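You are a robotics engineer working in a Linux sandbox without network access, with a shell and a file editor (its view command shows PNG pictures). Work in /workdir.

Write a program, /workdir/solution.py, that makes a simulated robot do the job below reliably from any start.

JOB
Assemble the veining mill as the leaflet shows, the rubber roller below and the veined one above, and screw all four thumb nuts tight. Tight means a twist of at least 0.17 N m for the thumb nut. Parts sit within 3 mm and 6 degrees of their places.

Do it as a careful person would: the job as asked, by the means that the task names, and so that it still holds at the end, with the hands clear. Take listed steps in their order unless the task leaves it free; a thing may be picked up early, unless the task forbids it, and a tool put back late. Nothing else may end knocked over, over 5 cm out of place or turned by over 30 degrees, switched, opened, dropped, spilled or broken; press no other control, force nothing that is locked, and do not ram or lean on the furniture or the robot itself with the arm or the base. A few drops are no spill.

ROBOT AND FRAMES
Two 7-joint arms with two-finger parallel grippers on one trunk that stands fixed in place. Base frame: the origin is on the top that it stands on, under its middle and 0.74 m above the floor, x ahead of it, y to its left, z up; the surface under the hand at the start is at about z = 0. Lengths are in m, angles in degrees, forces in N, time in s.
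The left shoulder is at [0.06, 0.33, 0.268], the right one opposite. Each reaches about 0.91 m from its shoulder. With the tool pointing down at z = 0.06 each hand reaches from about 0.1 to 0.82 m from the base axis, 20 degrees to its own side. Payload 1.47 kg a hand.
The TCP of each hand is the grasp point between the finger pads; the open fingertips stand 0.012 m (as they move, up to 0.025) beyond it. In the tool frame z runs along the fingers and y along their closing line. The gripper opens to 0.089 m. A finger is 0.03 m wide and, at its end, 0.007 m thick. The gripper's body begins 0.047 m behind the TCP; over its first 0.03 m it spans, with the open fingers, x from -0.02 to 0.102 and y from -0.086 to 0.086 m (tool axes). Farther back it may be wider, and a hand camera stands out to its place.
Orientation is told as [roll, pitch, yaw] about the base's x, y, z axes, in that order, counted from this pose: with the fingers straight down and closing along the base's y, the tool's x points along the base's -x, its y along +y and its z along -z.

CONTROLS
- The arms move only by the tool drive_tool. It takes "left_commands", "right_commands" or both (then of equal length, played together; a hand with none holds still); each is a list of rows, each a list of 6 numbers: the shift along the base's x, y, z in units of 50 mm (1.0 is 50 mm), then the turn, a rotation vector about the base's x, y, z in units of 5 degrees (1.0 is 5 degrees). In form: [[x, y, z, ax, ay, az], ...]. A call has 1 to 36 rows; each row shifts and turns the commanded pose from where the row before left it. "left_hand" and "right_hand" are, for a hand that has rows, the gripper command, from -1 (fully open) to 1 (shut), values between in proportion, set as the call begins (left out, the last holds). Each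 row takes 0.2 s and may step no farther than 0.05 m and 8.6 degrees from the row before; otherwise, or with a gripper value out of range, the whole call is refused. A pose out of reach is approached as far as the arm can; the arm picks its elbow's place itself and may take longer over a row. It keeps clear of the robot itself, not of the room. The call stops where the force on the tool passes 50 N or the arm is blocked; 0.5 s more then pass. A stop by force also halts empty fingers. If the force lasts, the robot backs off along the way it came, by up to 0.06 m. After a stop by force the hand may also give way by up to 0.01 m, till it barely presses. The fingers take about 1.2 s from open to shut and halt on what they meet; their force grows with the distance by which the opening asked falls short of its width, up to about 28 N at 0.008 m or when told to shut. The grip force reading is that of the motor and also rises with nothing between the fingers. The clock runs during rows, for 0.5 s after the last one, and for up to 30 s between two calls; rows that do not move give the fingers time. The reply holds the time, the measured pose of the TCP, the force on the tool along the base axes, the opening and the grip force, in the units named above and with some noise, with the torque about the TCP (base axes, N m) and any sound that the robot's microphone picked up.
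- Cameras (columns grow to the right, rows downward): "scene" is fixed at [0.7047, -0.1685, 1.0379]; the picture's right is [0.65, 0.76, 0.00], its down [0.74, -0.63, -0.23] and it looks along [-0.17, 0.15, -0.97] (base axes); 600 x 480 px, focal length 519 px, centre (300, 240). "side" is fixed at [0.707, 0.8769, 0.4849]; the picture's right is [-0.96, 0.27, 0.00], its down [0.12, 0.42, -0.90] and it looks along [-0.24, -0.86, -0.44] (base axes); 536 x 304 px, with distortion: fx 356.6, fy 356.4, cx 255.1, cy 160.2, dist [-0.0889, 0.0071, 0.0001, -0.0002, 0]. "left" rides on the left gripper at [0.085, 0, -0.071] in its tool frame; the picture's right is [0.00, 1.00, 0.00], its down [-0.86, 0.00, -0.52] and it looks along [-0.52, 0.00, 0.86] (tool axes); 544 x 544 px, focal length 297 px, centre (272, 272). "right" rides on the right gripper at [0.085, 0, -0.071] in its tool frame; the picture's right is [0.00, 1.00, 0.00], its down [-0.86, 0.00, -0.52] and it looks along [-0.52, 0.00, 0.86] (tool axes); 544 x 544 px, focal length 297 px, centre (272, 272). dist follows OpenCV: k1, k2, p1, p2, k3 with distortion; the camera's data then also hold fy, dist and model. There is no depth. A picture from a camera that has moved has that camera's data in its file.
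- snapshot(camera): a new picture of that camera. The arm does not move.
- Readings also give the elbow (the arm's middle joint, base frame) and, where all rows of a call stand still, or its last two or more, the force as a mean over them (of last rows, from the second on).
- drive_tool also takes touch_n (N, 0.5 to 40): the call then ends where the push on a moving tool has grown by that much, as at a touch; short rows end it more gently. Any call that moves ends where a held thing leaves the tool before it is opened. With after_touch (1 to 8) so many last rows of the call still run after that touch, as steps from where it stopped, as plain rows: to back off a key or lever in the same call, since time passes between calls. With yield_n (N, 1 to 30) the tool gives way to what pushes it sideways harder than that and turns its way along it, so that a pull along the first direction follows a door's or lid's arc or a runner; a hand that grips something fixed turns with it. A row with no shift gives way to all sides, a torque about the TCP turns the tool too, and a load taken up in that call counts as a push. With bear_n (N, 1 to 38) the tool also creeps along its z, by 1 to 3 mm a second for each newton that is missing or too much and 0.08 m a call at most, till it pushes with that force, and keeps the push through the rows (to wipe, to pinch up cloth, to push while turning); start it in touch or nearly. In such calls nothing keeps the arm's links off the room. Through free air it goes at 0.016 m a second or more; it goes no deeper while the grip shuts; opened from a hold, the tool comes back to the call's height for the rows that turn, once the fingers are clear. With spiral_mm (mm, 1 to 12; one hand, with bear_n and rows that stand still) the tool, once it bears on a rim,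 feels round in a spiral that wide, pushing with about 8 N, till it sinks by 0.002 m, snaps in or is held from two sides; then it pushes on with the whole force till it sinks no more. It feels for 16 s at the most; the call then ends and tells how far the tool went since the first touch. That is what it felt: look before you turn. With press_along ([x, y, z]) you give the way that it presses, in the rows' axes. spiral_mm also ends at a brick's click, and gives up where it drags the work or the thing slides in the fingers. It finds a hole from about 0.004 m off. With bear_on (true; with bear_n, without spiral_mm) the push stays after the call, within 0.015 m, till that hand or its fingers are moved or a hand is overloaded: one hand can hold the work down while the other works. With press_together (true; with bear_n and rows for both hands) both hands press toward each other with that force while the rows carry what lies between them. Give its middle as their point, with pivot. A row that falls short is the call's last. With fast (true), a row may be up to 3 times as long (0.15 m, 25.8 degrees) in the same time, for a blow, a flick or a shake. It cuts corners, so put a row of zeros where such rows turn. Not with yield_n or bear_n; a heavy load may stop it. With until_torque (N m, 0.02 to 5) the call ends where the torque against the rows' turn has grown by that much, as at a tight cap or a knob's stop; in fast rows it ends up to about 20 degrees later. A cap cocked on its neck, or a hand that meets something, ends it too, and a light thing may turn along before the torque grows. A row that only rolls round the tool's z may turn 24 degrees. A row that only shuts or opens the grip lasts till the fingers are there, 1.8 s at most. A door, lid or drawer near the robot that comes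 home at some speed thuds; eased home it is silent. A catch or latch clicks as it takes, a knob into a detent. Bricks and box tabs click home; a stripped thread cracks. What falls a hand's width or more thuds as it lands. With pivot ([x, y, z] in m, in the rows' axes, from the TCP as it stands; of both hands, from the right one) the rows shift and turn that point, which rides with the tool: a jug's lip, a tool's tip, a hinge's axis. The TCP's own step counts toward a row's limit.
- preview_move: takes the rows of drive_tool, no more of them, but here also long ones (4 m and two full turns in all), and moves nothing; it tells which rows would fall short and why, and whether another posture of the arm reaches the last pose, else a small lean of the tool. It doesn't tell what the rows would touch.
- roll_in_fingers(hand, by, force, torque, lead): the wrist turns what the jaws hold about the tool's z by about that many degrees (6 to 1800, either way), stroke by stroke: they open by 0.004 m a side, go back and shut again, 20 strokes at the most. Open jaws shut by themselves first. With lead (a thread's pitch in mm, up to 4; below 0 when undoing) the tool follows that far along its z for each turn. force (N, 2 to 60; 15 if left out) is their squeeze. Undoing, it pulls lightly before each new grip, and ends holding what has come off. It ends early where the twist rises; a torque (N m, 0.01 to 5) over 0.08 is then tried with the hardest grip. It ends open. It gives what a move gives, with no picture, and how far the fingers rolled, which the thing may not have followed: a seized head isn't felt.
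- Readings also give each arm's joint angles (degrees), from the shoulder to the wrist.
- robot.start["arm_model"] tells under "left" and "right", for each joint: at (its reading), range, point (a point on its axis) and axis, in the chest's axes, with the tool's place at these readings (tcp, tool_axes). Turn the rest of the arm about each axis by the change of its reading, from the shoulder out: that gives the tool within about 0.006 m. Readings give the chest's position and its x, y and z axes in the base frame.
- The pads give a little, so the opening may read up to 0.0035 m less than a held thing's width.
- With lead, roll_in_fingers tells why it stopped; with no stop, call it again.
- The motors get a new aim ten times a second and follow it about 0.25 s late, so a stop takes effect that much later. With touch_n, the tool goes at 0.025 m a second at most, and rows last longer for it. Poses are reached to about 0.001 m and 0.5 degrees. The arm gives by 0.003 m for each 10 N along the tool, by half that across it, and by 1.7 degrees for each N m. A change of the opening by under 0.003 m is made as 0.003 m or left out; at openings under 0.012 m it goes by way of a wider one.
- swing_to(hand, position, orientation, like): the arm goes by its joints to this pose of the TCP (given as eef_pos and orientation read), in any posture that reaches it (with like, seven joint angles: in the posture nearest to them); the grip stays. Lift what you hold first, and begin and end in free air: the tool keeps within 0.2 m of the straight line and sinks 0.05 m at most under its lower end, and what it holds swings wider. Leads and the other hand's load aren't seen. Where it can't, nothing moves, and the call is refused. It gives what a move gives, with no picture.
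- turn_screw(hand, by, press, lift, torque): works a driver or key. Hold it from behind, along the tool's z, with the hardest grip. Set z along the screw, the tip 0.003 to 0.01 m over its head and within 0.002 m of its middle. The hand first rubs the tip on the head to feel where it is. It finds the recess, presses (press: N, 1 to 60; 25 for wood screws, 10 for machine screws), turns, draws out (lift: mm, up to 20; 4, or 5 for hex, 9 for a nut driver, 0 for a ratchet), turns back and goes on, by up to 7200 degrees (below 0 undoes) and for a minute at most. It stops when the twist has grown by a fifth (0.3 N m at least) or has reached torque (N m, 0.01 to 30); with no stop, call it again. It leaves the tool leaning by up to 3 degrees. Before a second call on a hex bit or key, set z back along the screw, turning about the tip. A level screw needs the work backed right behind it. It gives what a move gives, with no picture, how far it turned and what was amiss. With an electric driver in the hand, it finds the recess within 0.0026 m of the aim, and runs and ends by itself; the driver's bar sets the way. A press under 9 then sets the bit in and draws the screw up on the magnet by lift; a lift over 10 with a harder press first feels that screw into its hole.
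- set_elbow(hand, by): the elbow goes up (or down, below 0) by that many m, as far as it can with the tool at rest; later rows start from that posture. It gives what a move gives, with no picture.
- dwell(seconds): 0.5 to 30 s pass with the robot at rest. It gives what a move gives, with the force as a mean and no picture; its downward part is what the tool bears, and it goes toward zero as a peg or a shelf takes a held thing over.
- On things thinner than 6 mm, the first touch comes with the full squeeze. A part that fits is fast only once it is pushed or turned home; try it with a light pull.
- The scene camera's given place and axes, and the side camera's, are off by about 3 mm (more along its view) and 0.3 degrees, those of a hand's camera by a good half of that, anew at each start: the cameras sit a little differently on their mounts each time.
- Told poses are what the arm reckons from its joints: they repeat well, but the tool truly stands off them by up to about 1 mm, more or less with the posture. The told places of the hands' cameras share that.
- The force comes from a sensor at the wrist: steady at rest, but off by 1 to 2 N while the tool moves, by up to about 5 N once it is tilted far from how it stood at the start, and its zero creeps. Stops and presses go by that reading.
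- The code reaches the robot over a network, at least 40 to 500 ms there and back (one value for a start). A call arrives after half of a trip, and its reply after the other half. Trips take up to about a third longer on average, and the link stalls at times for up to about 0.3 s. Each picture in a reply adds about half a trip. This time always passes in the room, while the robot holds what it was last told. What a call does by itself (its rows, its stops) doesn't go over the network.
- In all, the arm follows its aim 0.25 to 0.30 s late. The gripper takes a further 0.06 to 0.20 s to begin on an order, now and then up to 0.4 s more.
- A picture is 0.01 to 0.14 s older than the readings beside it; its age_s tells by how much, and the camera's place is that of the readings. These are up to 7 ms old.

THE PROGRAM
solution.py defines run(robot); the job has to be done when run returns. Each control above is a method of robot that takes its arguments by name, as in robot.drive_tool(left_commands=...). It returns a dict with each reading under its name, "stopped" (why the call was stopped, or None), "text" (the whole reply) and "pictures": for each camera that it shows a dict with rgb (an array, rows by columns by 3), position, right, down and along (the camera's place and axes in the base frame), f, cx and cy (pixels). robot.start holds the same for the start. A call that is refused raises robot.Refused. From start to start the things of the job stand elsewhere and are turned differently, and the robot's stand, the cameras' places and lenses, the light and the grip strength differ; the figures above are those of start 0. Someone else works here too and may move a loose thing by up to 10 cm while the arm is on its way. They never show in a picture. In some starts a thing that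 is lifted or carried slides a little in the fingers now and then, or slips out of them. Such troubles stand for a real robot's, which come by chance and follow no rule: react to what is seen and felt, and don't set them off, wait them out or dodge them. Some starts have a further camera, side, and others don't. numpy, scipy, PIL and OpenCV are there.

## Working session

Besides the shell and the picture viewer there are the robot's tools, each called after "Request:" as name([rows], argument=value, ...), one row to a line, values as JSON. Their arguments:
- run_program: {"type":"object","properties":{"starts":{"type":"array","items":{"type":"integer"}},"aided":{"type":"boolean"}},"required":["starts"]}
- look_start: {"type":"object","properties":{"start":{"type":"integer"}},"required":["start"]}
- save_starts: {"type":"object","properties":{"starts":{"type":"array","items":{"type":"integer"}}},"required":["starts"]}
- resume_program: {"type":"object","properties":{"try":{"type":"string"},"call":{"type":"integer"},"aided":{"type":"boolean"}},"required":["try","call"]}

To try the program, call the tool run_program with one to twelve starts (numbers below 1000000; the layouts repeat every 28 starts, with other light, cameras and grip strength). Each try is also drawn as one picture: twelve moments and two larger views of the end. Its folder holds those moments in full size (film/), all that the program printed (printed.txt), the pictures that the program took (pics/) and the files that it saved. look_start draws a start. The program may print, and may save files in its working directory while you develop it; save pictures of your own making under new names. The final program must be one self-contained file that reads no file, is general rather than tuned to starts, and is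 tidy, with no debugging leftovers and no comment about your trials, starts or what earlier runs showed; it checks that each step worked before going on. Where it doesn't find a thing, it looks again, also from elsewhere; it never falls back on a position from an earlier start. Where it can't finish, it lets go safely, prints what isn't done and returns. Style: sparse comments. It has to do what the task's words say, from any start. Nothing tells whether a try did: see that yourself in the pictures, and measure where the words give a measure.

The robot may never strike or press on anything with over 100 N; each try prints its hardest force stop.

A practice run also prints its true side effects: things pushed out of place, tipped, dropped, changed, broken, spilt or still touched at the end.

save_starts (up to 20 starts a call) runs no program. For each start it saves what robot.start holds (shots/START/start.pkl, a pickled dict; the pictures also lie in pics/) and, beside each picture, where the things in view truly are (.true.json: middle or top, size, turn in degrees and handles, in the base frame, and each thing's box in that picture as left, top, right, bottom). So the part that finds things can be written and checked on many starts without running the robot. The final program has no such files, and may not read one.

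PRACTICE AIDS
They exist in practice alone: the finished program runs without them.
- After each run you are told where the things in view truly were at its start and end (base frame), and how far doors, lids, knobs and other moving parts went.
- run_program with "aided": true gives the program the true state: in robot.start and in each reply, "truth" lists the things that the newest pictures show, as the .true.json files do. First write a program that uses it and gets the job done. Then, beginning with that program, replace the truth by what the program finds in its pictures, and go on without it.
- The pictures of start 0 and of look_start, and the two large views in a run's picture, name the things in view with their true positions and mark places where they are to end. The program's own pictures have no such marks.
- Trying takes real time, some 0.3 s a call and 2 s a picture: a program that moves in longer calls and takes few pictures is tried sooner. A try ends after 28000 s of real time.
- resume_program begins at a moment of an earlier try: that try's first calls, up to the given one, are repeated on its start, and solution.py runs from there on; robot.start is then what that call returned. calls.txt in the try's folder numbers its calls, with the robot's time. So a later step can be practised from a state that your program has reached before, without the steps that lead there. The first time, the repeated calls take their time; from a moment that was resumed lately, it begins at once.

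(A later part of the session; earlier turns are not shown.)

```bash
cd /workdir && ls && cat build.sh && wc -l src/*.py && cat src/h_job.py
```

```text
bak
base.py
build.sh
calib.pkl
data.py
dev.py
devtail.py
drop.py
e1.py
ed.py
ev.py
exp.py
geo.py
ih.py
ih2.py
ih3.py
lg.sh
m1.py
m2.py
m3.py
mount9L.pkl
mounts.pkl
o1.txt
o2.txt
pics
quick.py
rc.py
rc2.py
rc3.py
rec.py
runs
sc28.pkl
sc29.pkl
shots
sim.py
slips.py
solution.py
src
start0
t.py
t2.py
tf.py
tools_truth.py
tp.py
tr.sh
v
cd /workdir; cat src/*.py devtail.py > solution.py; python -c "exec(open('solution.py').read())"
   87 src/a_geom.py
  126 src/b_shape.py
  149 src/c_view.py
  102 src/d_parts.py
  206 src/e_arm.py
  290 src/f_find.py
  273 src/g_plan.py
  470 src/h_job.py
 1703 total


# ---------------------------------------------------------------- the job

class Trouble(Exception):
    """A step did not work out; the part is looked for again and the step repeated."""


def camera_over(place, yaw=180, lean=8):
    T = tool_pose(np.zeros(3), yaw, lean)
    return shift(place - (T @ CAMERA)[:3, 3]) @ T


class Job:
    def __init__(self, robot):
        self.robot, self.latest = robot, dict(robot.start)
        self.left, self.right = self.arms = [Arm(robot, name, self.latest) for name in ("left", "right")]
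        self.scene = self.load = None
        self.parked, self.failed, self.moved = set(), [], collections.Counter()
        self.surveys = self.slack_nuts = 0

    # ------------------------------------------------ getting about

    def nearer(self, place):
        return self.arms if place[1] > -0.04 else self.arms[::-1]

    def rise(self, arm, height, **options):
        if arm.aim[2, 3] < height - 0.005:
            top = arm.above(arm.aim, height)
            way = [lift(arm.aim, min(HOVER, height - arm.aim[2, 3])), lift(arm.aim, height - arm.aim[2, 3]) if top is None else top]
            return arm.go(*way, **options)
        return None

    def swing(self, arm, pose):
        if pose is None:
            raise Trouble("a pose is out of reach")
        self.rise(arm, TRAVEL)
        return arm.swing(pose)

    def park(self, arm):
        if arm not in self.parked:
            if self.swing(arm, tool_pose([0.37, arm.shoulder[1] * (1.2 if arm is self.left else 1), 0.32], 180)):
                raise Trouble("an arm could not get out of the way")
            self.parked.add(arm)

    def pace(self, pose):
        """A hand that leans comes down slowly and stops at a touch."""
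        return {"pace": 0.005, "touch_n": 10} if angle(pose[:3, 2], -Z) > 25 else {}

    def reach(self, arm, pose, width=None):
        """Takes the empty hand to a pose by way of free air."""
        self.park(self.arms[arm is self.left])
        self.parked.discard(arm)
        stopped = self.swing(arm, arm.above(pose, TRAVEL))
        if not stopped and (pose[2, 3] < TRAVEL or width is not None):
            stopped = arm.go(pose, width=width, **self.pace(pose))
        if stopped or apart(arm.pose, pose)[0] > 0.008:
            log("reach", stopped, pp(arm.pose), pp(pose))
            raise Trouble("the arm did not get there")

    def carry(self, plan, pose):
        arm, legs = plan.arm, self.planner(self.load[0]).route(plan, pose)
        if legs[-1][1] is None:
            raise Trouble("a pose is out of reach")
        log("legs", [pp(T) for _, T in legs])
        moves = [lambda T: arm.bend(T, arm.posture(T), GENTLE)] * (len(legs) - 1) + [arm.swing]
        if (any(self.rise(arm, height, pace=(0.01, GENTLE)) or move(end) for (height, end), move in zip(legs, moves))
                or apart(arm.aim, pose)[0] > 0.0005 and arm.go(pose, **self.pace(pose))):
            log("carry", self.latest["stopped"], pp(arm.pose), arm.width)
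            raise Trouble("the arm was stopped on its way")

    def view_from(self, arm, pose):
        self.reach(arm, pose)
        return arm.look()

    # ------------------------------------------------ looking

    def locate_mill(self):
        for arm in self.arms[::-1]:
            self.park(arm)
        mill = find_mill([View(self.left.call("snapshot", camera="scene")["pictures"]["scene"], [np.eye(4)])])
        for y in (0.0, 0.2, -0.2):
            if mill is None:
                mill = find_mill([self.view_from(self.nearer([0, y])[0], camera_over(np.array([0.55, y, 0.4])))])
        if mill is None:
            raise Trouble("the mill's frame is not to be seen")
        self.scene = Scene(mill)
        self.left.mill = self.right.mill = mill

    def survey(self):
        """Pictures of the whole board from both hands, each time from other places; the first set also measures the cameras."""
        views, mill, aside = [], self.scene.mill, (0, 0.04, -0.04)[self.surveys % 3]
        for arm, xs in ((self.right, (-0.35, -0.22, -0.08)), (self.left, (0.38, 0.22, 0.06))):
            places = [(x + aside, y, 0.29) for k, x in enumerate(xs) for y in (0, -0.18)[::(-1) ** k]]
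            poses = [camera_over(apply(mill, np.array(place))) for place in places]
            own = [self.view_from(arm, pose) for pose in poses if arm.posture(pose) is not None]
            if not self.surveys:
                own += [self.view_from(arm, tool_pose(apply(mill, 0.19 * Z), yaw)) for yaw in (90, 180, 270)]
                arm.mill, score = fit(FRAME, mill, own, (14, 10, 6, 4, 2, 2), LEVEL, mount_slack=(0.003, 0.005))
                log("calib", arm.name, pp(arm.mill), pp(arm.mount[0]), score)
                if score < FAIR:
                    raise Trouble("the frame does not look as the leaflet shows it")
                self.scene.mill = arm.mill
            views += own
        self.surveys += 1
        return views

    def take_stock(self):
        """Finds all loose parts anew, with a close look at the doubtful ones and wherever a missing one may be."""
        views = self.survey()
        self.scene.parts = [p for p in self.scene.parts if p.seated or p.inspected and self.scene.on_frame(p.centre)]
        for kind in SEARCH_ORDER:
            for part in self.scene.find(kind, views, self.missing(kind)):
                part.inspected = part.score > SURE and (self.scene.level(part) or kind.spin is X)
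                log("found", kind.name, part.centre.round(4), round(part.tilt), round(part.score, 2), part.inspected)
        for part in [p for p in self.scene.parts if p.score < DOUBTFUL and not p.seated]:
            self.verify(part)
        for kind in filter(self.missing, SEARCH_ORDER):
            for place in self.scene.perches(kind, views)[:3] + self.scene.candidates(kind, views)[:5]:
                if self.missing(kind):
                    self.inspect(kind, place, self.circle(place))

    def missing(self, kind):
        return len(kind.seats) - sum(p.kind is kind for p in self.scene.parts)

    def circle(self, place):
        """Pictures of a place from three sides."""
        views, obstacles = [], Obstacles(self.scene.solids())
        arm = self.nearer(place)[0]
        for yaw in (90, 180, 270):
            poses = (arm.above(tool_pose(place, yaw), z) for z in np.arange(0.11, 0.24, 0.02))
            pose = next((T for T in poses if T is not None and obstacles.hand_gap(T, OPEN, 0.03) > 0.025), None)
            if pose is None:
                continue
            if views and all(obstacles.hand_gap(between(arm.aim, pose, k / 6), OPEN, 0.03) > 0.02 for k in range(6)):
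                arm.swing(pose)
            else:
                self.reach(arm, pose, OPEN)
            views.append(arm.look())
        return views

    def inspect(self, kind, place, views):
        """Searches close views of a place for a part there or near it; returns it, or None."""
        part = self.scene.search(kind, place, views, True)
        if part.score < SURE:
            part = next(iter(self.scene.find(kind, views, 1)), None)
            if part is None:
                return None
            self.scene.parts.remove(part)
            if np.linalg.norm(part.centre - place) > 0.03:
                part = self.scene.search(kind, part.centre, self.circle(part.centre), True)
        log("inspect", kind.name, part.centre.round(4), round(part.tilt), round(part.score, 2))
        if part.score < FAIR or any(np.linalg.norm(p.centre - part.centre) < 0.012 for p in self.scene.parts):
            return None
        self.scene.level(part)
        part.inspected = True
        self.scene.parts.append(part)
        return part

    def verify(self, part):
        """The part with its pose known well, or None if it is not there."""
        if part.inspected:
            return part
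        views = self.circle(part.centre)
        self.scene.parts.remove(part)
        return self.inspect(part.kind, part.centre, views)

    def loose(self, kind):
        """The loose parts of a kind with their poses known well; if one is missing, it searches everywhere again."""
        def verified():
            return list(filter(None, map(self.verify, [p for p in self.scene.parts if p.kind is kind and not p.seated])))

        parts = verified()
        if not self.missing(kind):
            return parts
        self.take_stock()
        return verified()

    # ------------------------------------------------ handling

    def holds(self, plan):
        return -0.004 < plan.arm.width - plan.width < 0.0025

    def pick(self, part, plan):
        """Takes the part up, unless a closer look calls for another grip; returns its pose in the tool's axes."""
        arm, up, part.inspected = plan.arm, way_out(plan.tool), False
        self.reach(arm, shift(up * HOVER) @ plan.tool, plan.opening)
        view = arm.look()
        seen = self.scene.settle(part.kind, part.pose, [view], (8, 5, 3, 2), LEVEL)
        change = shift(seen.centre - part.centre) if part.kind.spin is Z and part.tilt < 5 else seen.pose @ inv(part.pose)
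        log("hover", (seen.centre - part.centre).round(4), round(apart(change, np.eye(4))[1], 1), round(seen.score, 2), view=view, items=[seen])
        if seen.score < min(FAIR, 0.6 * part.score):
            raise Trouble("the part is not where it was")
        part.pose, tool = change @ part.pose, change @ plan.tool
        if self.planner(part).others.hand_gap(tool, plan.opening) < 0.0004:
            part.inspected = True
            return None
        stopped = arm.go(shift(up * 0.025) @ tool, tool, pace=(0.005, 0.003), touch_n=7)
        if apart(arm.pose, tool)[0] > (0.002 if stopped else 0.004):
            log("touch", pp(inv(tool) @ arm.pose), arm.read("ft_force"))
            arm.go(shift(up * HOVER) @ tool)
            raise Trouble("the fingers met something")
        arm.grip(0)
        log("gripped", arm.width, arm.read("grasp_force"), pp(inv(tool) @ arm.pose), arm.read("ft_force"))
        if not self.holds(plan):
            arm.grip(plan.opening)
            arm.go(shift(up * HOVER) @ tool)
            raise Trouble("the fingers missed the part")
        self.load = part, plan, tool
        return shift((inv(arm.pose) @ tool)[:3, 3] * (1, 0, 1)) @ plan.held

    def check_hold(self, part, plan, held):
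        """Looks whether the part has slid down or turned between the pads; returns its pose in the tool's axes, and the view."""
        if not self.holds(plan):
            raise Trouble("the part slipped out")
        view = plan.arm.look()
        view.screens = hand_screens(view.tool, plan.width + 0.004)
        kind, across, down = part.kind, view.tool[:3, 1], -way_out(view.tool)
        axes, part.pose = np.array([np.cross(across, down), across, down]).T, view.tool @ held
        pads, tries = apply(view.tool, (tip_reach(plan.width) - 0.005) * Z), []
        for drop, (degrees, play) in itertools.product((0, 0.003, 0.006), [(0, 0.0002)] + [(a, 0.1) for a in (0, -5, 5, -12, 12)]):
            pose = shift(down * drop) @ about(pads, turn(across, degrees)) @ part.pose
            seen = self.scene.settle(kind, pose, [view], (6, 4, 2, 2), ((0.00003, 0.001, 0.003), (0.002, play, 0.002)), axes)
            slid, turned = abs((seen.centre - part.centre) @ down), apart(seen.pose, part.pose)[1]
            if play < 0.01 or turned > 3.5 or kind.spin is X:
                tries.append((seen.score - 12 * slid - 0.004 * turned - 0.08 * (play > 0.01 and kind.spin is not X), seen))
        seen = max(tries, key=lambda t: t[0])[1]
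        moved, sight = (seen.centre - part.centre) @ axes, (seen.centre - view.eye) @ axes
        log("in hand", pp(inv(view.tool) @ seen.pose @ inv(held))[3:], (moved * 1e3).round(2), round(seen.score, 2), view=view, items=[seen])
        if seen.score > FAIR:
            # One picture cannot tell a slight slide from a slight offset across it.
            part.pose = seen.pose if moved[2] > 0.0018 else shift(
                axes @ (-0.5 * np.clip(sight[0] / sight[2], -1, 1) * moved[2], 0, -moved[2])) @ seen.pose
        return inv(view.tool) @ part.pose, view

    def frame_in(self, arm, view):
        """The frame's pose as this view shows it."""
        screens = [s for p in self.scene.parts for s in p.solids()]
        mill, score = fit(FRAME, arm.mill, [view], (5, 3, 2), ((0.002, 0.002, 0.0003), (0.0005, 0.0005, 0.005)), screens)
        log("frame", pp(inv(arm.mill) @ mill), round(score, 2))
        return mill if score > FAIR else arm.mill

    def let_go(self, arm):
        self.load = None
        arm.grip(arm.width + 2 * SLACK + 0.001)
        arm.go(lift(arm.aim, 0.05))

    def stand(self, part, plan, held, goal):
        """Sets the held part down with the tool near this pose."""
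        arm = plan.arm
        self.carry(plan, lift(goal, 0.03))
        held, _ = self.check_hold(part, plan, held)
        tool = goal @ plan.held @ inv(held)
        if apart(tool, goal)[1] > 10:
            tool = goal
        stopped = arm.go(lift(tool, 0.006), lift(tool, -0.003), pace=(0.005, 0.0015), touch_n=4)
        log("stand", bool(stopped), pp(inv(tool) @ arm.pose), arm.read("ft_force"))
        part.pose = arm.pose @ held
        self.let_go(arm)

    def put_back(self):
        """Frees the hand after a trouble: what it still holds goes back to where it came from."""
        if self.load:
            part, plan, tool = self.load
            try:
                if self.holds(plan):
                    self.stand(part, plan, plan.held, tool)
            except Trouble as trouble:
                log("trouble in put back", trouble)
            if self.load:
                part.pose = self.scene.rest(part.kind, np.eye(4), plan.arm.pose[:3, 3])
                self.let_go(plan.arm)

    def feed(self, plan, tool, entry, stop):
        """Lowers the held part along its guides till it is at this height over its seat, feeling for the way in."""
        arm = plan.arm

        def height():
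            return arm.pose[2, 3] - tool[2, 3]

        arm.go(lift(tool, entry + 0.004), pace=0.005, still=1)
        log("lag", ((arm.pose - tool)[:2, 3] * 1e3).round(1))
        for tried, aside in enumerate(FEELING + np.r_[np.clip((tool - arm.pose)[:2, 3], -0.001, 0.001), 0]):
            line = shift(aside) @ tool
            arm.go(lift(line, min(height() + 0.003, entry + 0.004)), pace=0.005)
            for _ in range(6):
                before, end = height(), stop if stop > 0.002 and plan.goal[2, 3] > tool[2, 3] + 0.002 else stop - 0.002
                legs = [(h, step) for h, step in ((entry - 0.006, 0.0015), (stop + 0.004, 0.004), (end, 0.0015)) if end <= h < before]
                stopped = arm.go(*(lift(line, h) for h, _ in legs), pace=[step for _, step in legs], touch_n=7)
                log("down", bool(stopped), "height", round(height() * 1e3, 1), "stop", round(stop * 1e3, 1), ((arm.pose - line)[:2, 3] * 1e3).round(1), ((arm.pose - tool)[:2, 3] * 1e3).round(1), arm.read("ft_force"))
                if not self.holds(plan):
                    raise Trouble("the part slipped out")
                if height() < stop + 0.0025 or tried > 2 and height() < min(stop + 0.005, entry - 0.006):
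                    return
                if before - height() < 0.001:
                    break
                line = shift(*np.clip((arm.pose - line)[:2, 3], -0.001, 0.001), 0) @ line
                arm.go(lift(line, height() + 0.0005))
        raise Trouble("the part does not go in")

    def insert(self, part, plan, held, seat):
        arm, kind = plan.arm, part.kind
        target = plan.goal @ plan.held
        fall = target[2, 3] - (self.scene.mill @ seat)[2, 3]
        place = inv(self.scene.mill) @ lift(target, -fall)
        self.carry(plan, lift(plan.goal, kind.entry + 0.012 - fall))
        held, view = self.check_hold(part, plan, held)
        tool = self.frame_in(arm, view) @ place @ inv(held)
        if apart(tool, lift(plan.goal, -fall))[1] > 12:
            raise Trouble("the part has turned in the fingers")
        self.feed(plan, tool, kind.entry, THREAD if kind is NUT else fall)
        if kind is NUT:
            off = self.fasten(arm, part, place, tool @ held)
        else:
            self.let_go(arm)
            off = self.check_seat(arm, part, place)
        if np.linalg.norm(off) > NEAR:
            part.inspected = True
            raise Trouble("the part is not in its place")
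        part.seated = True

    def check_seat(self, arm, part, place):
        """Looks whether the part sits in its place; returns how far from there it shows."""
        kind, view, part.pose = part.kind, arm.look(), self.scene.mill @ place
        home = Part(kind, self.frame_in(arm, view) @ place)

        def at(height, views):
            part.pose = lift(home.pose, height)
            return self.scene.settle(kind, part.pose, views, (8, 5, 3, 2), ((0.0007, 0.0007, 0.005), 0.02))

        def in_place(seen):
            return np.linalg.norm(seen.centre - home.centre) < NEAR

        seen = at(0, [view])
        log("seated", pp(inv(home.pose) @ seen.pose), round(seen.score, 2), view=view, items=[seen])
        if seen.score < FAIR or not in_place(seen):
            views = self.circle(home.centre)
            tries = [at(height, views) for height in np.arange(0, kind.entry + 0.01, 0.005)]
            seen = max(tries, key=lambda p: p.score + 0.1 * in_place(p))
            log("seated again", pp(inv(home.pose) @ seen.pose), [round(float(p.score), 2) for p in tries], view=views[0], items=[seen])
            if seen.score < FAIR:
                strays = self.scene.find(kind, views, 1)
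                self.scene.parts = [p for p in self.scene.parts if p not in strays]
                seen = max(strays + [seen], key=lambda p: p.score)
        if seen.score < SURE or in_place(seen):
            part.pose = self.scene.mill @ place
            return np.zeros(3)
        part.pose = seen.pose
        return seen.centre - home.centre

    def fasten(self, arm, part, place, nut):
        """Screws a nut down till it has taken the torque and is seen on its bar; returns how far beside its stud it is."""
        self.load, gap = None, THREAD
        arm.grip(NUT_OPEN)
        for again in range(3):
            if again:
                self.reach(arm, tool_pose(apply(nut, (NUT_GRIP + 0.05) * Z), 180), NUT_OPEN)
            tight = self.screw(arm, nut, gap)
            arm.grip(NUT_OPEN)
            arm.go(lift(arm.aim, 0.05))
            off = self.check_seat(arm, part, place)
            if np.linalg.norm(off[:2]) > NEAR or tight and off[2] < NEAR:
                return off
            gap = np.clip(off[2], 0, THREAD)
        self.slack_nuts += 1
        return np.zeros(3)

    def screw(self, arm, nut, gap):
        """Runs a nut down to this pose, half a turn at a time, and tightens it; says whether it took the torque."""
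        def stroke(height, degrees, **options):
            arm.go(tool_pose(apply(nut, (NUT_GRIP + max(0, height)) * Z), heading(-arm.aim[:3, 0])))
            stopped = arm.roll(degrees, **options)
            log("stroke", round(height * 1e3, 1), options, stopped[:30], self.latest["fingers rolled"], ((arm.pose - nut)[:3, 3] * 1e3).round(1), arm.read("joint angles")[[0, 6]])
            return stopped

        strokes = (stroke(height, 180, lead=PITCH / MM, torque=SNUG) for height in np.arange(gap, -THREAD, -PITCH / 2))
        if "twist" not in next(filter(None, strokes), ""):
            return False
        for _ in range(4):
            stroke(0, 70, torque=TIGHTEN)
            if "twist" in stroke(0, 70, torque=PROOF):
                return True
        return False

    # ------------------------------------------------ the steps

    def planner(self, part, shun=None):
        return Planner(self.scene, self.nearer(part.centre), part, self.failed, shun)

    def detours(self, part):
        """What to move, and how to put it down, so that a part gets easier to take; the least tried first."""
        near = [(p, UPRIGHT) for p in self.scene.parts if p is not part and not p.seated
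                and np.linalg.norm(p.centre - part.centre) < p.kind.shape.reach + part.kind.shape.reach + 0.025]
        moves = [(part, ON_A_SIDE)] + near if part.tilt > 30 else near + [(part, ON_A_SIDE)]
        return sorted(moves, key=lambda move: self.moved[move[0].kind, id(move[1])]) + [(part, UPSIDE_DOWN)]

    def choose(self, kind, seat):
        """A part and a plan that seats it, or else one that brings that nearer; says which it is."""
        parts = self.loose(kind)
        strays = [p for p in parts if self.scene.on_frame(p.centre)]
        for part in strays or parts:
            direct = self.planner(part).into(seat)
            awkward = direct is None or angle(direct.tool[:3, 2], -Z) > 40
            plan = awkward and self.planner(part).aside(UPRIGHT) or direct
            log("plan", kind.name, bool(direct), plan and (plan.arm.name, round(float(plan.cost), 1), round(float(plan.opening), 3), pp(plan.tool), pp(inv(plan.held)), pp(plan.goal)))
            if plan:
                return part, plan, plan is direct
        for part in strays or parts:
            for other, rests in self.detours(part):
                other = self.verify(other)
                plan = other and self.planner(other, None if other is part else part).aside(rests)
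                log("detour", other and other.kind.name, len(rests), plan and (plan.arm.name, round(float(plan.cost), 1), pp(plan.tool), pp(inv(plan.held)), pp(plan.goal)))
                if plan:
                    self.moved[other.kind, id(rests)] += 1
                    return other, plan, False
            part.inspected = part in strays
        raise Trouble(f"there is no room to take the {kind.name}" if parts else f"no {kind.name} is to be seen")

    def install(self, kind, seat):
        reason, self.failed, self.moved = "it could not be gripped", [], collections.Counter()
        for _ in range(16):
            plan = None
            try:
                part, plan, direct = self.choose(kind, seat)
                held = self.pick(part, plan)
                if held is not None and direct:
                    return self.insert(part, plan, held, seat)
                if held is not None:
                    self.stand(part, plan, held, plan.goal)
            except (Trouble, self.robot.Refused) as trouble:
                log("trouble", trouble)
                reason = trouble
                self.put_back()
                self.failed += [plan.tool] if plan else []
        raise Trouble(f"a {kind.name} could not be fitted: {reason}")

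    def assemble(self):
        self.locate_mill()
        self.take_stock()
        for kind in LEAFLET_ORDER:
            for seat in kind.seats:
                self.install(kind, seat)

    def withdraw(self):
        self.put_back()
        for arm in sorted(self.arms, key=lambda a: a.aim[2, 3]):
            self.park(arm)

    def undone(self):
        seated = [p.kind for p in self.scene.parts if p.seated] if self.scene else []
        open_steps = [f"{len(k.seats) - seated.count(k)} x {k.name} not fitted" for k in LEAFLET_ORDER if seated.count(k) < len(k.seats)]
        return open_steps + [f"{self.slack_nuts} x thumb nut not proved tight"] * bool(self.slack_nuts)


SEARCH_ORDER = [VEINED, RUBBER, FEED, MIDDLE, PAD, TOP, NUT, BOTTOM, BAR]
GENTLE = 0.02  # m a row; a part that slips out at this pace is not thrown
SURE, DOUBTFUL, NEAR = 0.38, 0.35, 0.003
THREAD, PITCH, NUT_GRIP, NUT_OPEN = 0.006, 0.001, 0.030, 0.035
SNUG, TIGHTEN, PROOF = 0.12, 0.3, 0.21
FEELING = np.array([np.zeros(3)] + [r * turn(Z, a)[:3, 0] for r in (0.0012, 0.0024) for a in (0, 180, 90, 270, 45, 225, 135, 315)])


def run(robot):
    job = Job(robot)
    for stage in (job.assemble, job.withdraw):
        try:
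            stage()
        except Exception as error:
            print("Stopped:", error)
    print("Not done: " + "; ".join(job.undone()) if job.undone() else "The mill is assembled and its four thumb nuts are tight.")
```

```bash
cd /workdir && cat src/g_plan.py
```

```text
# ---------------------------------------------------------------- planning grips

class Obstacles:
    def __init__(self, solids):
        self.solids = [(inv(T), b) for T, b in solids]
        self.mids = np.array([apply(T, b.mid) for T, b in solids])
        self.halves = np.array([np.abs(T[:3, :3]) @ b.half for T, b in solids])

    def gap(self, P, enough=0.006):
        """How far the points stay from the table and the solids."""
        gap = min(enough, P[:, 2].min())
        lo, hi = P.min(0), P.max(0)
        for k in np.flatnonzero((np.abs(self.mids - (lo + hi) / 2) < self.halves + (hi - lo) / 2 + enough).all(1)):
            if gap > 0:
                U, block = self.solids[k]
                gap = min(gap, block.distance(apply(U, P)).min())
        return gap

    def hand_gap(self, tool, width, enough=0.006, spare=0.0):
        """How far the hand stays from them, with so much to spare behind the fingers."""
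        fingers, body = hand_skin(round(width / MM))
        gap = self.gap(apply(tool, fingers), enough)
        return gap if gap <= 0 else min(gap, self.gap(apply(tool, body), enough + spare) - spare)


Grip = collections.namedtuple("Grip", "pose width lean cost")
Plan = collections.namedtuple("Plan", "arm tool opening held width goal cost")


@functools.cache
def grips(kind):
    """Tool poses in the part's axes at which the pads cover enough of a face."""
    found, usual = [], None
    for number, (degrees, width, half, low, high) in enumerate(kind.faces):
        face = lattice(np.linspace(-half, half, 15), [0], np.linspace(low, high, 15))
        area, middle = half * (high - low), np.array([0, 0, (low + high) / 2])
        axes = about(middle, turn(X, 90)) if degrees is None else turn(Z, degrees)
        asides = np.array([0, -4, 4, -8, 8, -12, 12] + [-17, 17, -23, 23] * int(half > 0.03)) * MM
        for lean in sorted([*range(-180, 180, 10), -5, 5], key=abs):
            R = shift(middle) @ turn(Y, lean) @ DOWN
            P = apply(inv(R), face)
            for deeper, aside in itertools.product(np.array([0, -1.5, 1.5, -3, 4, 8, 13, 20]) * MM, asides):
                tip = P[:, 2].min() + kind.depth + deeper
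                cover = ramp(np.minimum(0.015 - np.abs(P[:, 0] - aside), 0.0195 - np.abs(P[:, 2] - tip + 0.0195)), 0.001, 0.003)
                usual = usual or cover.mean() * area
                share = cover.mean() * area / usual
                if share > 0.55:
                    cost = 8 * max(0, 1 - share) + (aside / 0.008) ** 2 + abs(deeper) / 0.004 + number
                    pose = R @ shift(aside, 0, tip - tip_reach(width))
                    found += [Grip(axes @ turn(Z, flip) @ pose, width, lean if number == 0 else 180, cost) for flip in (0, 180)]
    return found


def endings(kind, rests, grip):
    """Ways to let a part go on a flat top so that it ends in one of the orientations: cost, turn and drop."""
    found, skin = [], np.vstack(hand_skin(round((grip.width + 2 * SLACK) / MM)))
    for R in rests:
        along = (R @ grip.pose)[:3, 2]
        lean = angle(along, -Z)
        for tilt in range(0, (kind.sway if len(rests) == 1 else 12) + 1, 12):
            if 0 <= lean - tilt < 66:
                T = turn(unit(np.cross(along, -Z)), tilt) @ R
                tool = T @ grip.pose
                drop = max(0, (kind.shape.hull @ T[2, :3]).min() + 0.0015 - (skin @ tool[2, :3]).min() - tool[2, 3])
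                if drop < 0.004 and abs(tool[2, 1]) < 0.3:
                    found.append((((lean - tilt) / 35) ** 2 + tilt / 12 + drop / 0.0015, T, drop))
    return found


def spun(part):
    """The poses that the part may as well have."""
    kind = part.kind
    if kind.spin is X:
        return [part.upright @ turn(X, a) for a in (0, -15, 15)]
    poses = [part.upright]
    if len(kind.alike) > 2 and part.tilt > 60:
        poses.append(part.upright @ kind.alike[1])
    if kind.spin is None:
        return poses
    turns = (0, -12, 12) if 30 < part.tilt < 150 else range(0, 180, 15)
    return [T @ turn(Z, heading(T[2, :2]) + 90 + a) for T in poses for a in turns]


def righted(part, pose):
    """The pose as far toward level as the closing jaws will turn the part."""
    degrees = min(angle(pose[:3, 2], Z), 15)
    return about(part.centre, turn(unit(np.cross(pose[:3, 2], Z)), degrees)) @ pose


class Planner:
    """Finds where to take a part so that the hand is clear there and where it lets go."""

    def __init__(self, scene, arms, part, failed, shun):
        self.scene, self.arms, self.part, self.kind, self.failed, self.shun = scene, arms, part, part.kind, failed, shun
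        fixed = [(scene.mill, BOARD), (scene.mill, WALL)] + [(shift(a.shoulder * (1, 1, 0)), rod(70, (0, 340))) for a in arms]
        self.others = Obstacles(scene.solids(but=part) + fixed)
        self.itself = Obstacles(part.solids())

    def reachable(self, arm, tool):
        joints, hover = arm.posture(tool), lift(tool, HOVER)
        top = None if joints is None or arm.posture(hover) is None else arm.above(tool, TRAVEL)
        if top is None or arm.posture(between(hover, top, 0.6)) is None:
            return False
        points = arm.chain(joints)[0]
        links = np.vstack([np.linspace(a, b, 8) for a, b in zip(points[3:], points[4:])])
        return np.abs(links[:, 1] - arm.shoulder[1]).max() < ACROSS and self.others.gap(links, 0.06) > 0.055

    def opening(self, tool, width):
        """The opening for the way down and what its tightness costs, or None."""
        gap = self.others.hand_gap(tool, width + 0.003, spare=SPARE)
        if gap < 0.001:
            return None
        way = [shift(way_out(tool) * h) @ tool for h in (0, 0.008, 0.018, 0.03, HOVER)]
        way += [lift(way[-1], h) for h in (0.025, 0.05, 0.08)]
        options = []
        for extra, cost in ((0.016, 0), (0.01, 1), (0.006, 3)):
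            wide = min(width + extra, OPEN)
            gaps = list(itertools.takewhile(lambda g: g > 0.001, (self.others.hand_gap(T, wide, spare=SPARE) for T in way)))
            if len(gaps) == len(way) and self.itself.hand_gap(tool, wide) > 0.001:
                tight = ramp(np.array([gap, *gaps[:3], min(gaps[3:])]), np.array([0.0024, 0.0024, 0.005, 0.005, 0.005]), 0.001)
                options.append((cost + 3 * tight @ tight, wide))
                if options[-1][0] < cost + 1:
                    break
        return min(options, default=None)

    def release(self, seat, held, width):
        """The lowest tool pose over the seat at which the hand may open, or None."""
        margin = min(0.0015, (width - 0.0162) / 2)

        def clear(fall):
            return all(self.others.hand_gap(lift(tool, fall), w, 0.002) > margin for w in (width + 2 * SLACK, width))

        tool, low, high = seat @ inv(held), 0, self.kind.fall
        if clear(low):
            return tool
        if not clear(high):
            return None
        while high - low > 0.0008:
            low, high = (low, (low + high) / 2) if clear((low + high) / 2) else ((low + high) / 2, high)
        return lift(tool, high)

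    def seatings(self, seat):
        """The part's poses in this seat."""
        turns = (0, 90, 180, 270) if self.kind is NUT else (0,) if self.kind is VEINED else (0, 180)
        return [self.scene.mill @ seat @ turn(Z, a) for a in turns]

    def into(self, seat):
        """A grip from which the part goes straight into the mill."""
        def goal(arm, grip, tool):
            options = []
            for k, pose in enumerate(self.seatings(seat)):
                key = (id(grip), k)
                if key not in known:
                    known[key] = self.release(pose, inv(grip.pose), grip.width)
                if known[key] is not None and self.reachable(arm, known[key]):
                    roll = arm.posture(known[key])[6]
                    extra = (known[key] - pose @ grip.pose)[2, 3] / 0.004 + abs(roll - arm.posture(tool)[6]) / 400
                    options.append((extra + 2 * ramp(abs(roll), 120, 170), k, known[key]))
            return min(options, default=None)

        known = {}
        return self.best(spun(self.part), lambda grip: abs(grip.lean) / 8 if abs(grip.lean) <= 20 else None, goal)

    def aside(self, rests):
        """A grip from which the part can be put on a free place of the board in one of these orientations."""
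        def cost(grip):
            return min((option[0] for option in endings(self.kind, rests, grip)), default=None)

        def goal(arm, grip, tool):
            tool = self.free_place(arm, endings(self.kind, rests, grip), grip, tool)
            return None if tool is None else (0, 0, tool)

        poses = spun(self.part)
        plan = self.best(poses, cost, goal)
        if plan is None and 5 < self.part.tilt < 60:
            plan = self.best([righted(self.part, T) for T in poses], cost, goal)
        return plan

    def places(self):
        """Places on the board, the roomy and near ones first; none beside the part to shun."""
        places = apply(self.scene.mill, lattice(np.arange(-0.36, 0.37, 0.02), np.arange(-0.16, 0.09, 0.02), [0.015]))
        if self.shun:
            places = places[np.linalg.norm(places - self.shun.centre, axis=1) > self.kind.shape.reach + self.shun.kind.shape.reach + 0.04]
        room = np.min([b.distance(apply(inv(T), places)) for T, b in self.scene.solids(but=self.part)], 0)
        room = np.minimum(room, self.scene.inland(places)) - self.kind.shape.reach
        cramped = ramp(np.min([np.linalg.norm((places - a.shoulder)[:, :2], axis=1) for a in self.arms], 0), 0.36, 0.26)
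        return places[np.argsort(np.linalg.norm(places - self.part.centre, axis=1) - 8 * np.minimum(room, 0.045) + 0.2 * cramped)[:25]]

    def free_place(self, arm, endings, grip, tool):
        """The tool pose at which to put the held part down, away from everything."""
        for (_, R, drop), place in itertools.product(sorted(endings, key=lambda e: e[0]), self.places):
            facing = heading(tool[:3, 1]) - heading((R @ grip.pose)[:3, 1]) if abs(R[2, 2]) > 0.5 else -heading(R[:3, 2])
            for yaw in sorted(range(-180, 180, 30), key=abs):
                pose = lift(self.scene.rest(self.kind, turn(Z, facing + yaw) @ R, place), drop)
                goal, wide = pose @ grip.pose, grip.width + 2 * SLACK
                if (self.others.gap(apply(lift(pose, 0.008), self.kind.shape.skin)) > 0.005
                        and self.others.hand_gap(goal, wide) > 0.0005
                        and all(self.others.hand_gap(lift(goal, h), wide, spare=SPARE) > 0.005 for h in (0.01, 0.04, 0.08))
                        and self.reachable(arm, goal) and (abs(R[2, 2]) > 0.5 or self.room_to_lean(pose))):
                    return goal
        return None

    def room_to_lean(self, pose):
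        """Whether a hand could come from the top's side, as it must to stand up a part that lies so."""
        tool = tool_pose(apply(pose, self.kind.shape.mid) + 0.01 * Z, heading(pose[:3, 2]), 35) @ shift(0, 0, -0.02)
        return any(self.others.hand_gap(T, 0.05, spare=SPARE) > 0.003 and self.reachable(arm, T)
                   for T in (tool, tool @ turn(Z, 180)) for arm in self.arms)

    def route(self, plan, pose):
        """Legs, each a height and an end, that take the held part over a pose: low across the board, high only at the mill."""
        arm, mill, shape = plan.arm, self.scene.mill, self.kind.shape
        load = np.vstack([apply(plan.held, shape.skin), *hand_skin(round(plan.width / MM))])
        below = -min((load @ T[2, :3]).min() for T in (arm.aim, pose))
        low, high = self.scene.clutter(but=self.part) + 0.025 + below, mill[2, 3] + 0.155 + max(0.03, below)
        here, goal = (apply(T @ plan.held, shape.mid) * (1, 1, 0) for T in (arm.aim, pose))
        ends, over, first = [goal], [(high, arm.above(pose, high))], arm.above(arm.aim, low)
        if self.scene.on_frame(goal):
            room = FRAME.hi + np.ptp(apply(inv(mill) @ pose @ plan.held, shape.hull), axis=0) / 2 + 0.035
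            ways = np.array([turn(Z, a)[:3, 0] for a in range(-195, 16, 15)])
            ring = apply(mill, room * ways / np.abs(ways).max(1, keepdims=True)) * (1, 1, 0)
            ends = sorted([*ring, here], key=lambda P: np.linalg.norm(P - goal))
            ends = itertools.takewhile(lambda P: np.linalg.norm(P - here) > 0.03, ends)
        for end in ends if first is not None and arm.aim[2, 3] < low else ():
            last = arm.above(lift(shift(end - goal) @ pose, low - pose[2, 3]), low)
            if last is not None and all(self.others.gap(apply(T, load), 0.02) > 0.018 for T in arm.ways(first, last)):
                return [(low, last)] + over * (end is not goal)
        return over

    def risk(self, tool):
        """What it costs that the hand leans, or comes as it did in a try that failed."""
        repeats = sum(np.dot(apart(tool, T), (1 / 0.015, 1 / 25)) < 1 for T in self.failed)
        return (angle(tool[:3, 2], -Z) / 35) ** 2 + 5 * abs(tool[2, 1]) + 4 * repeats

    def best(self, poses, extra, goal):
        """The cheapest grip on the part in one of these poses; extra prices a grip's use and goal finds its place to let go."""
        options = []
        for grip in grips(self.kind):
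            tools = [T @ grip.pose for T in poses if T[2, :3] @ grip.pose[:3, 2] < -0.4]
            more = extra(grip) if tools else None
            if more is not None:
                options += [(grip.cost + more + self.risk(T), T, grip) for T in tools]
        options.sort(key=lambda o: o[0])
        plan, patience = None, 30
        for cost, tool, grip in options:
            if plan and (cost > plan.cost - 0.5 or patience < 0):
                break
            fingers = self.opening(tool, grip.width)
            if fingers is None or plan and cost + fingers[0] > plan.cost:
                continue
            patience -= plan is not None
            for far, arm in enumerate(self.arms):
                end = goal(arm, grip, tool) if self.reachable(arm, tool) else None
                if end is not None:
                    total = cost + fingers[0] + end[0] + 4 * far + 2 * ramp(abs(arm.posture(tool)[6]), 130, 170)
                    if plan is None or total < plan.cost:
                        plan = Plan(arm, tool, fingers[1], inv(grip.pose), grip.width, end[2], total)
                    break
        return plan


def way_out(tool):
    """The steepest way up that keeps a part between the fingers."""
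    return unit(Z - tool[2, 1] * tool[:3, 1])


UPRIGHT, UPSIDE_DOWN = [np.eye(4)], [turn(X, 180)]
ON_A_SIDE = [turn(axis, a) for axis in (X, Y) for a in (90, -90)]
HOVER, SLACK, SPARE = 0.045, 0.003, 0.004
ACROSS = 0.52  # how far an arm works to the side of its shoulder
WALL = Block((-700, -560), 700, (0, 800))
```

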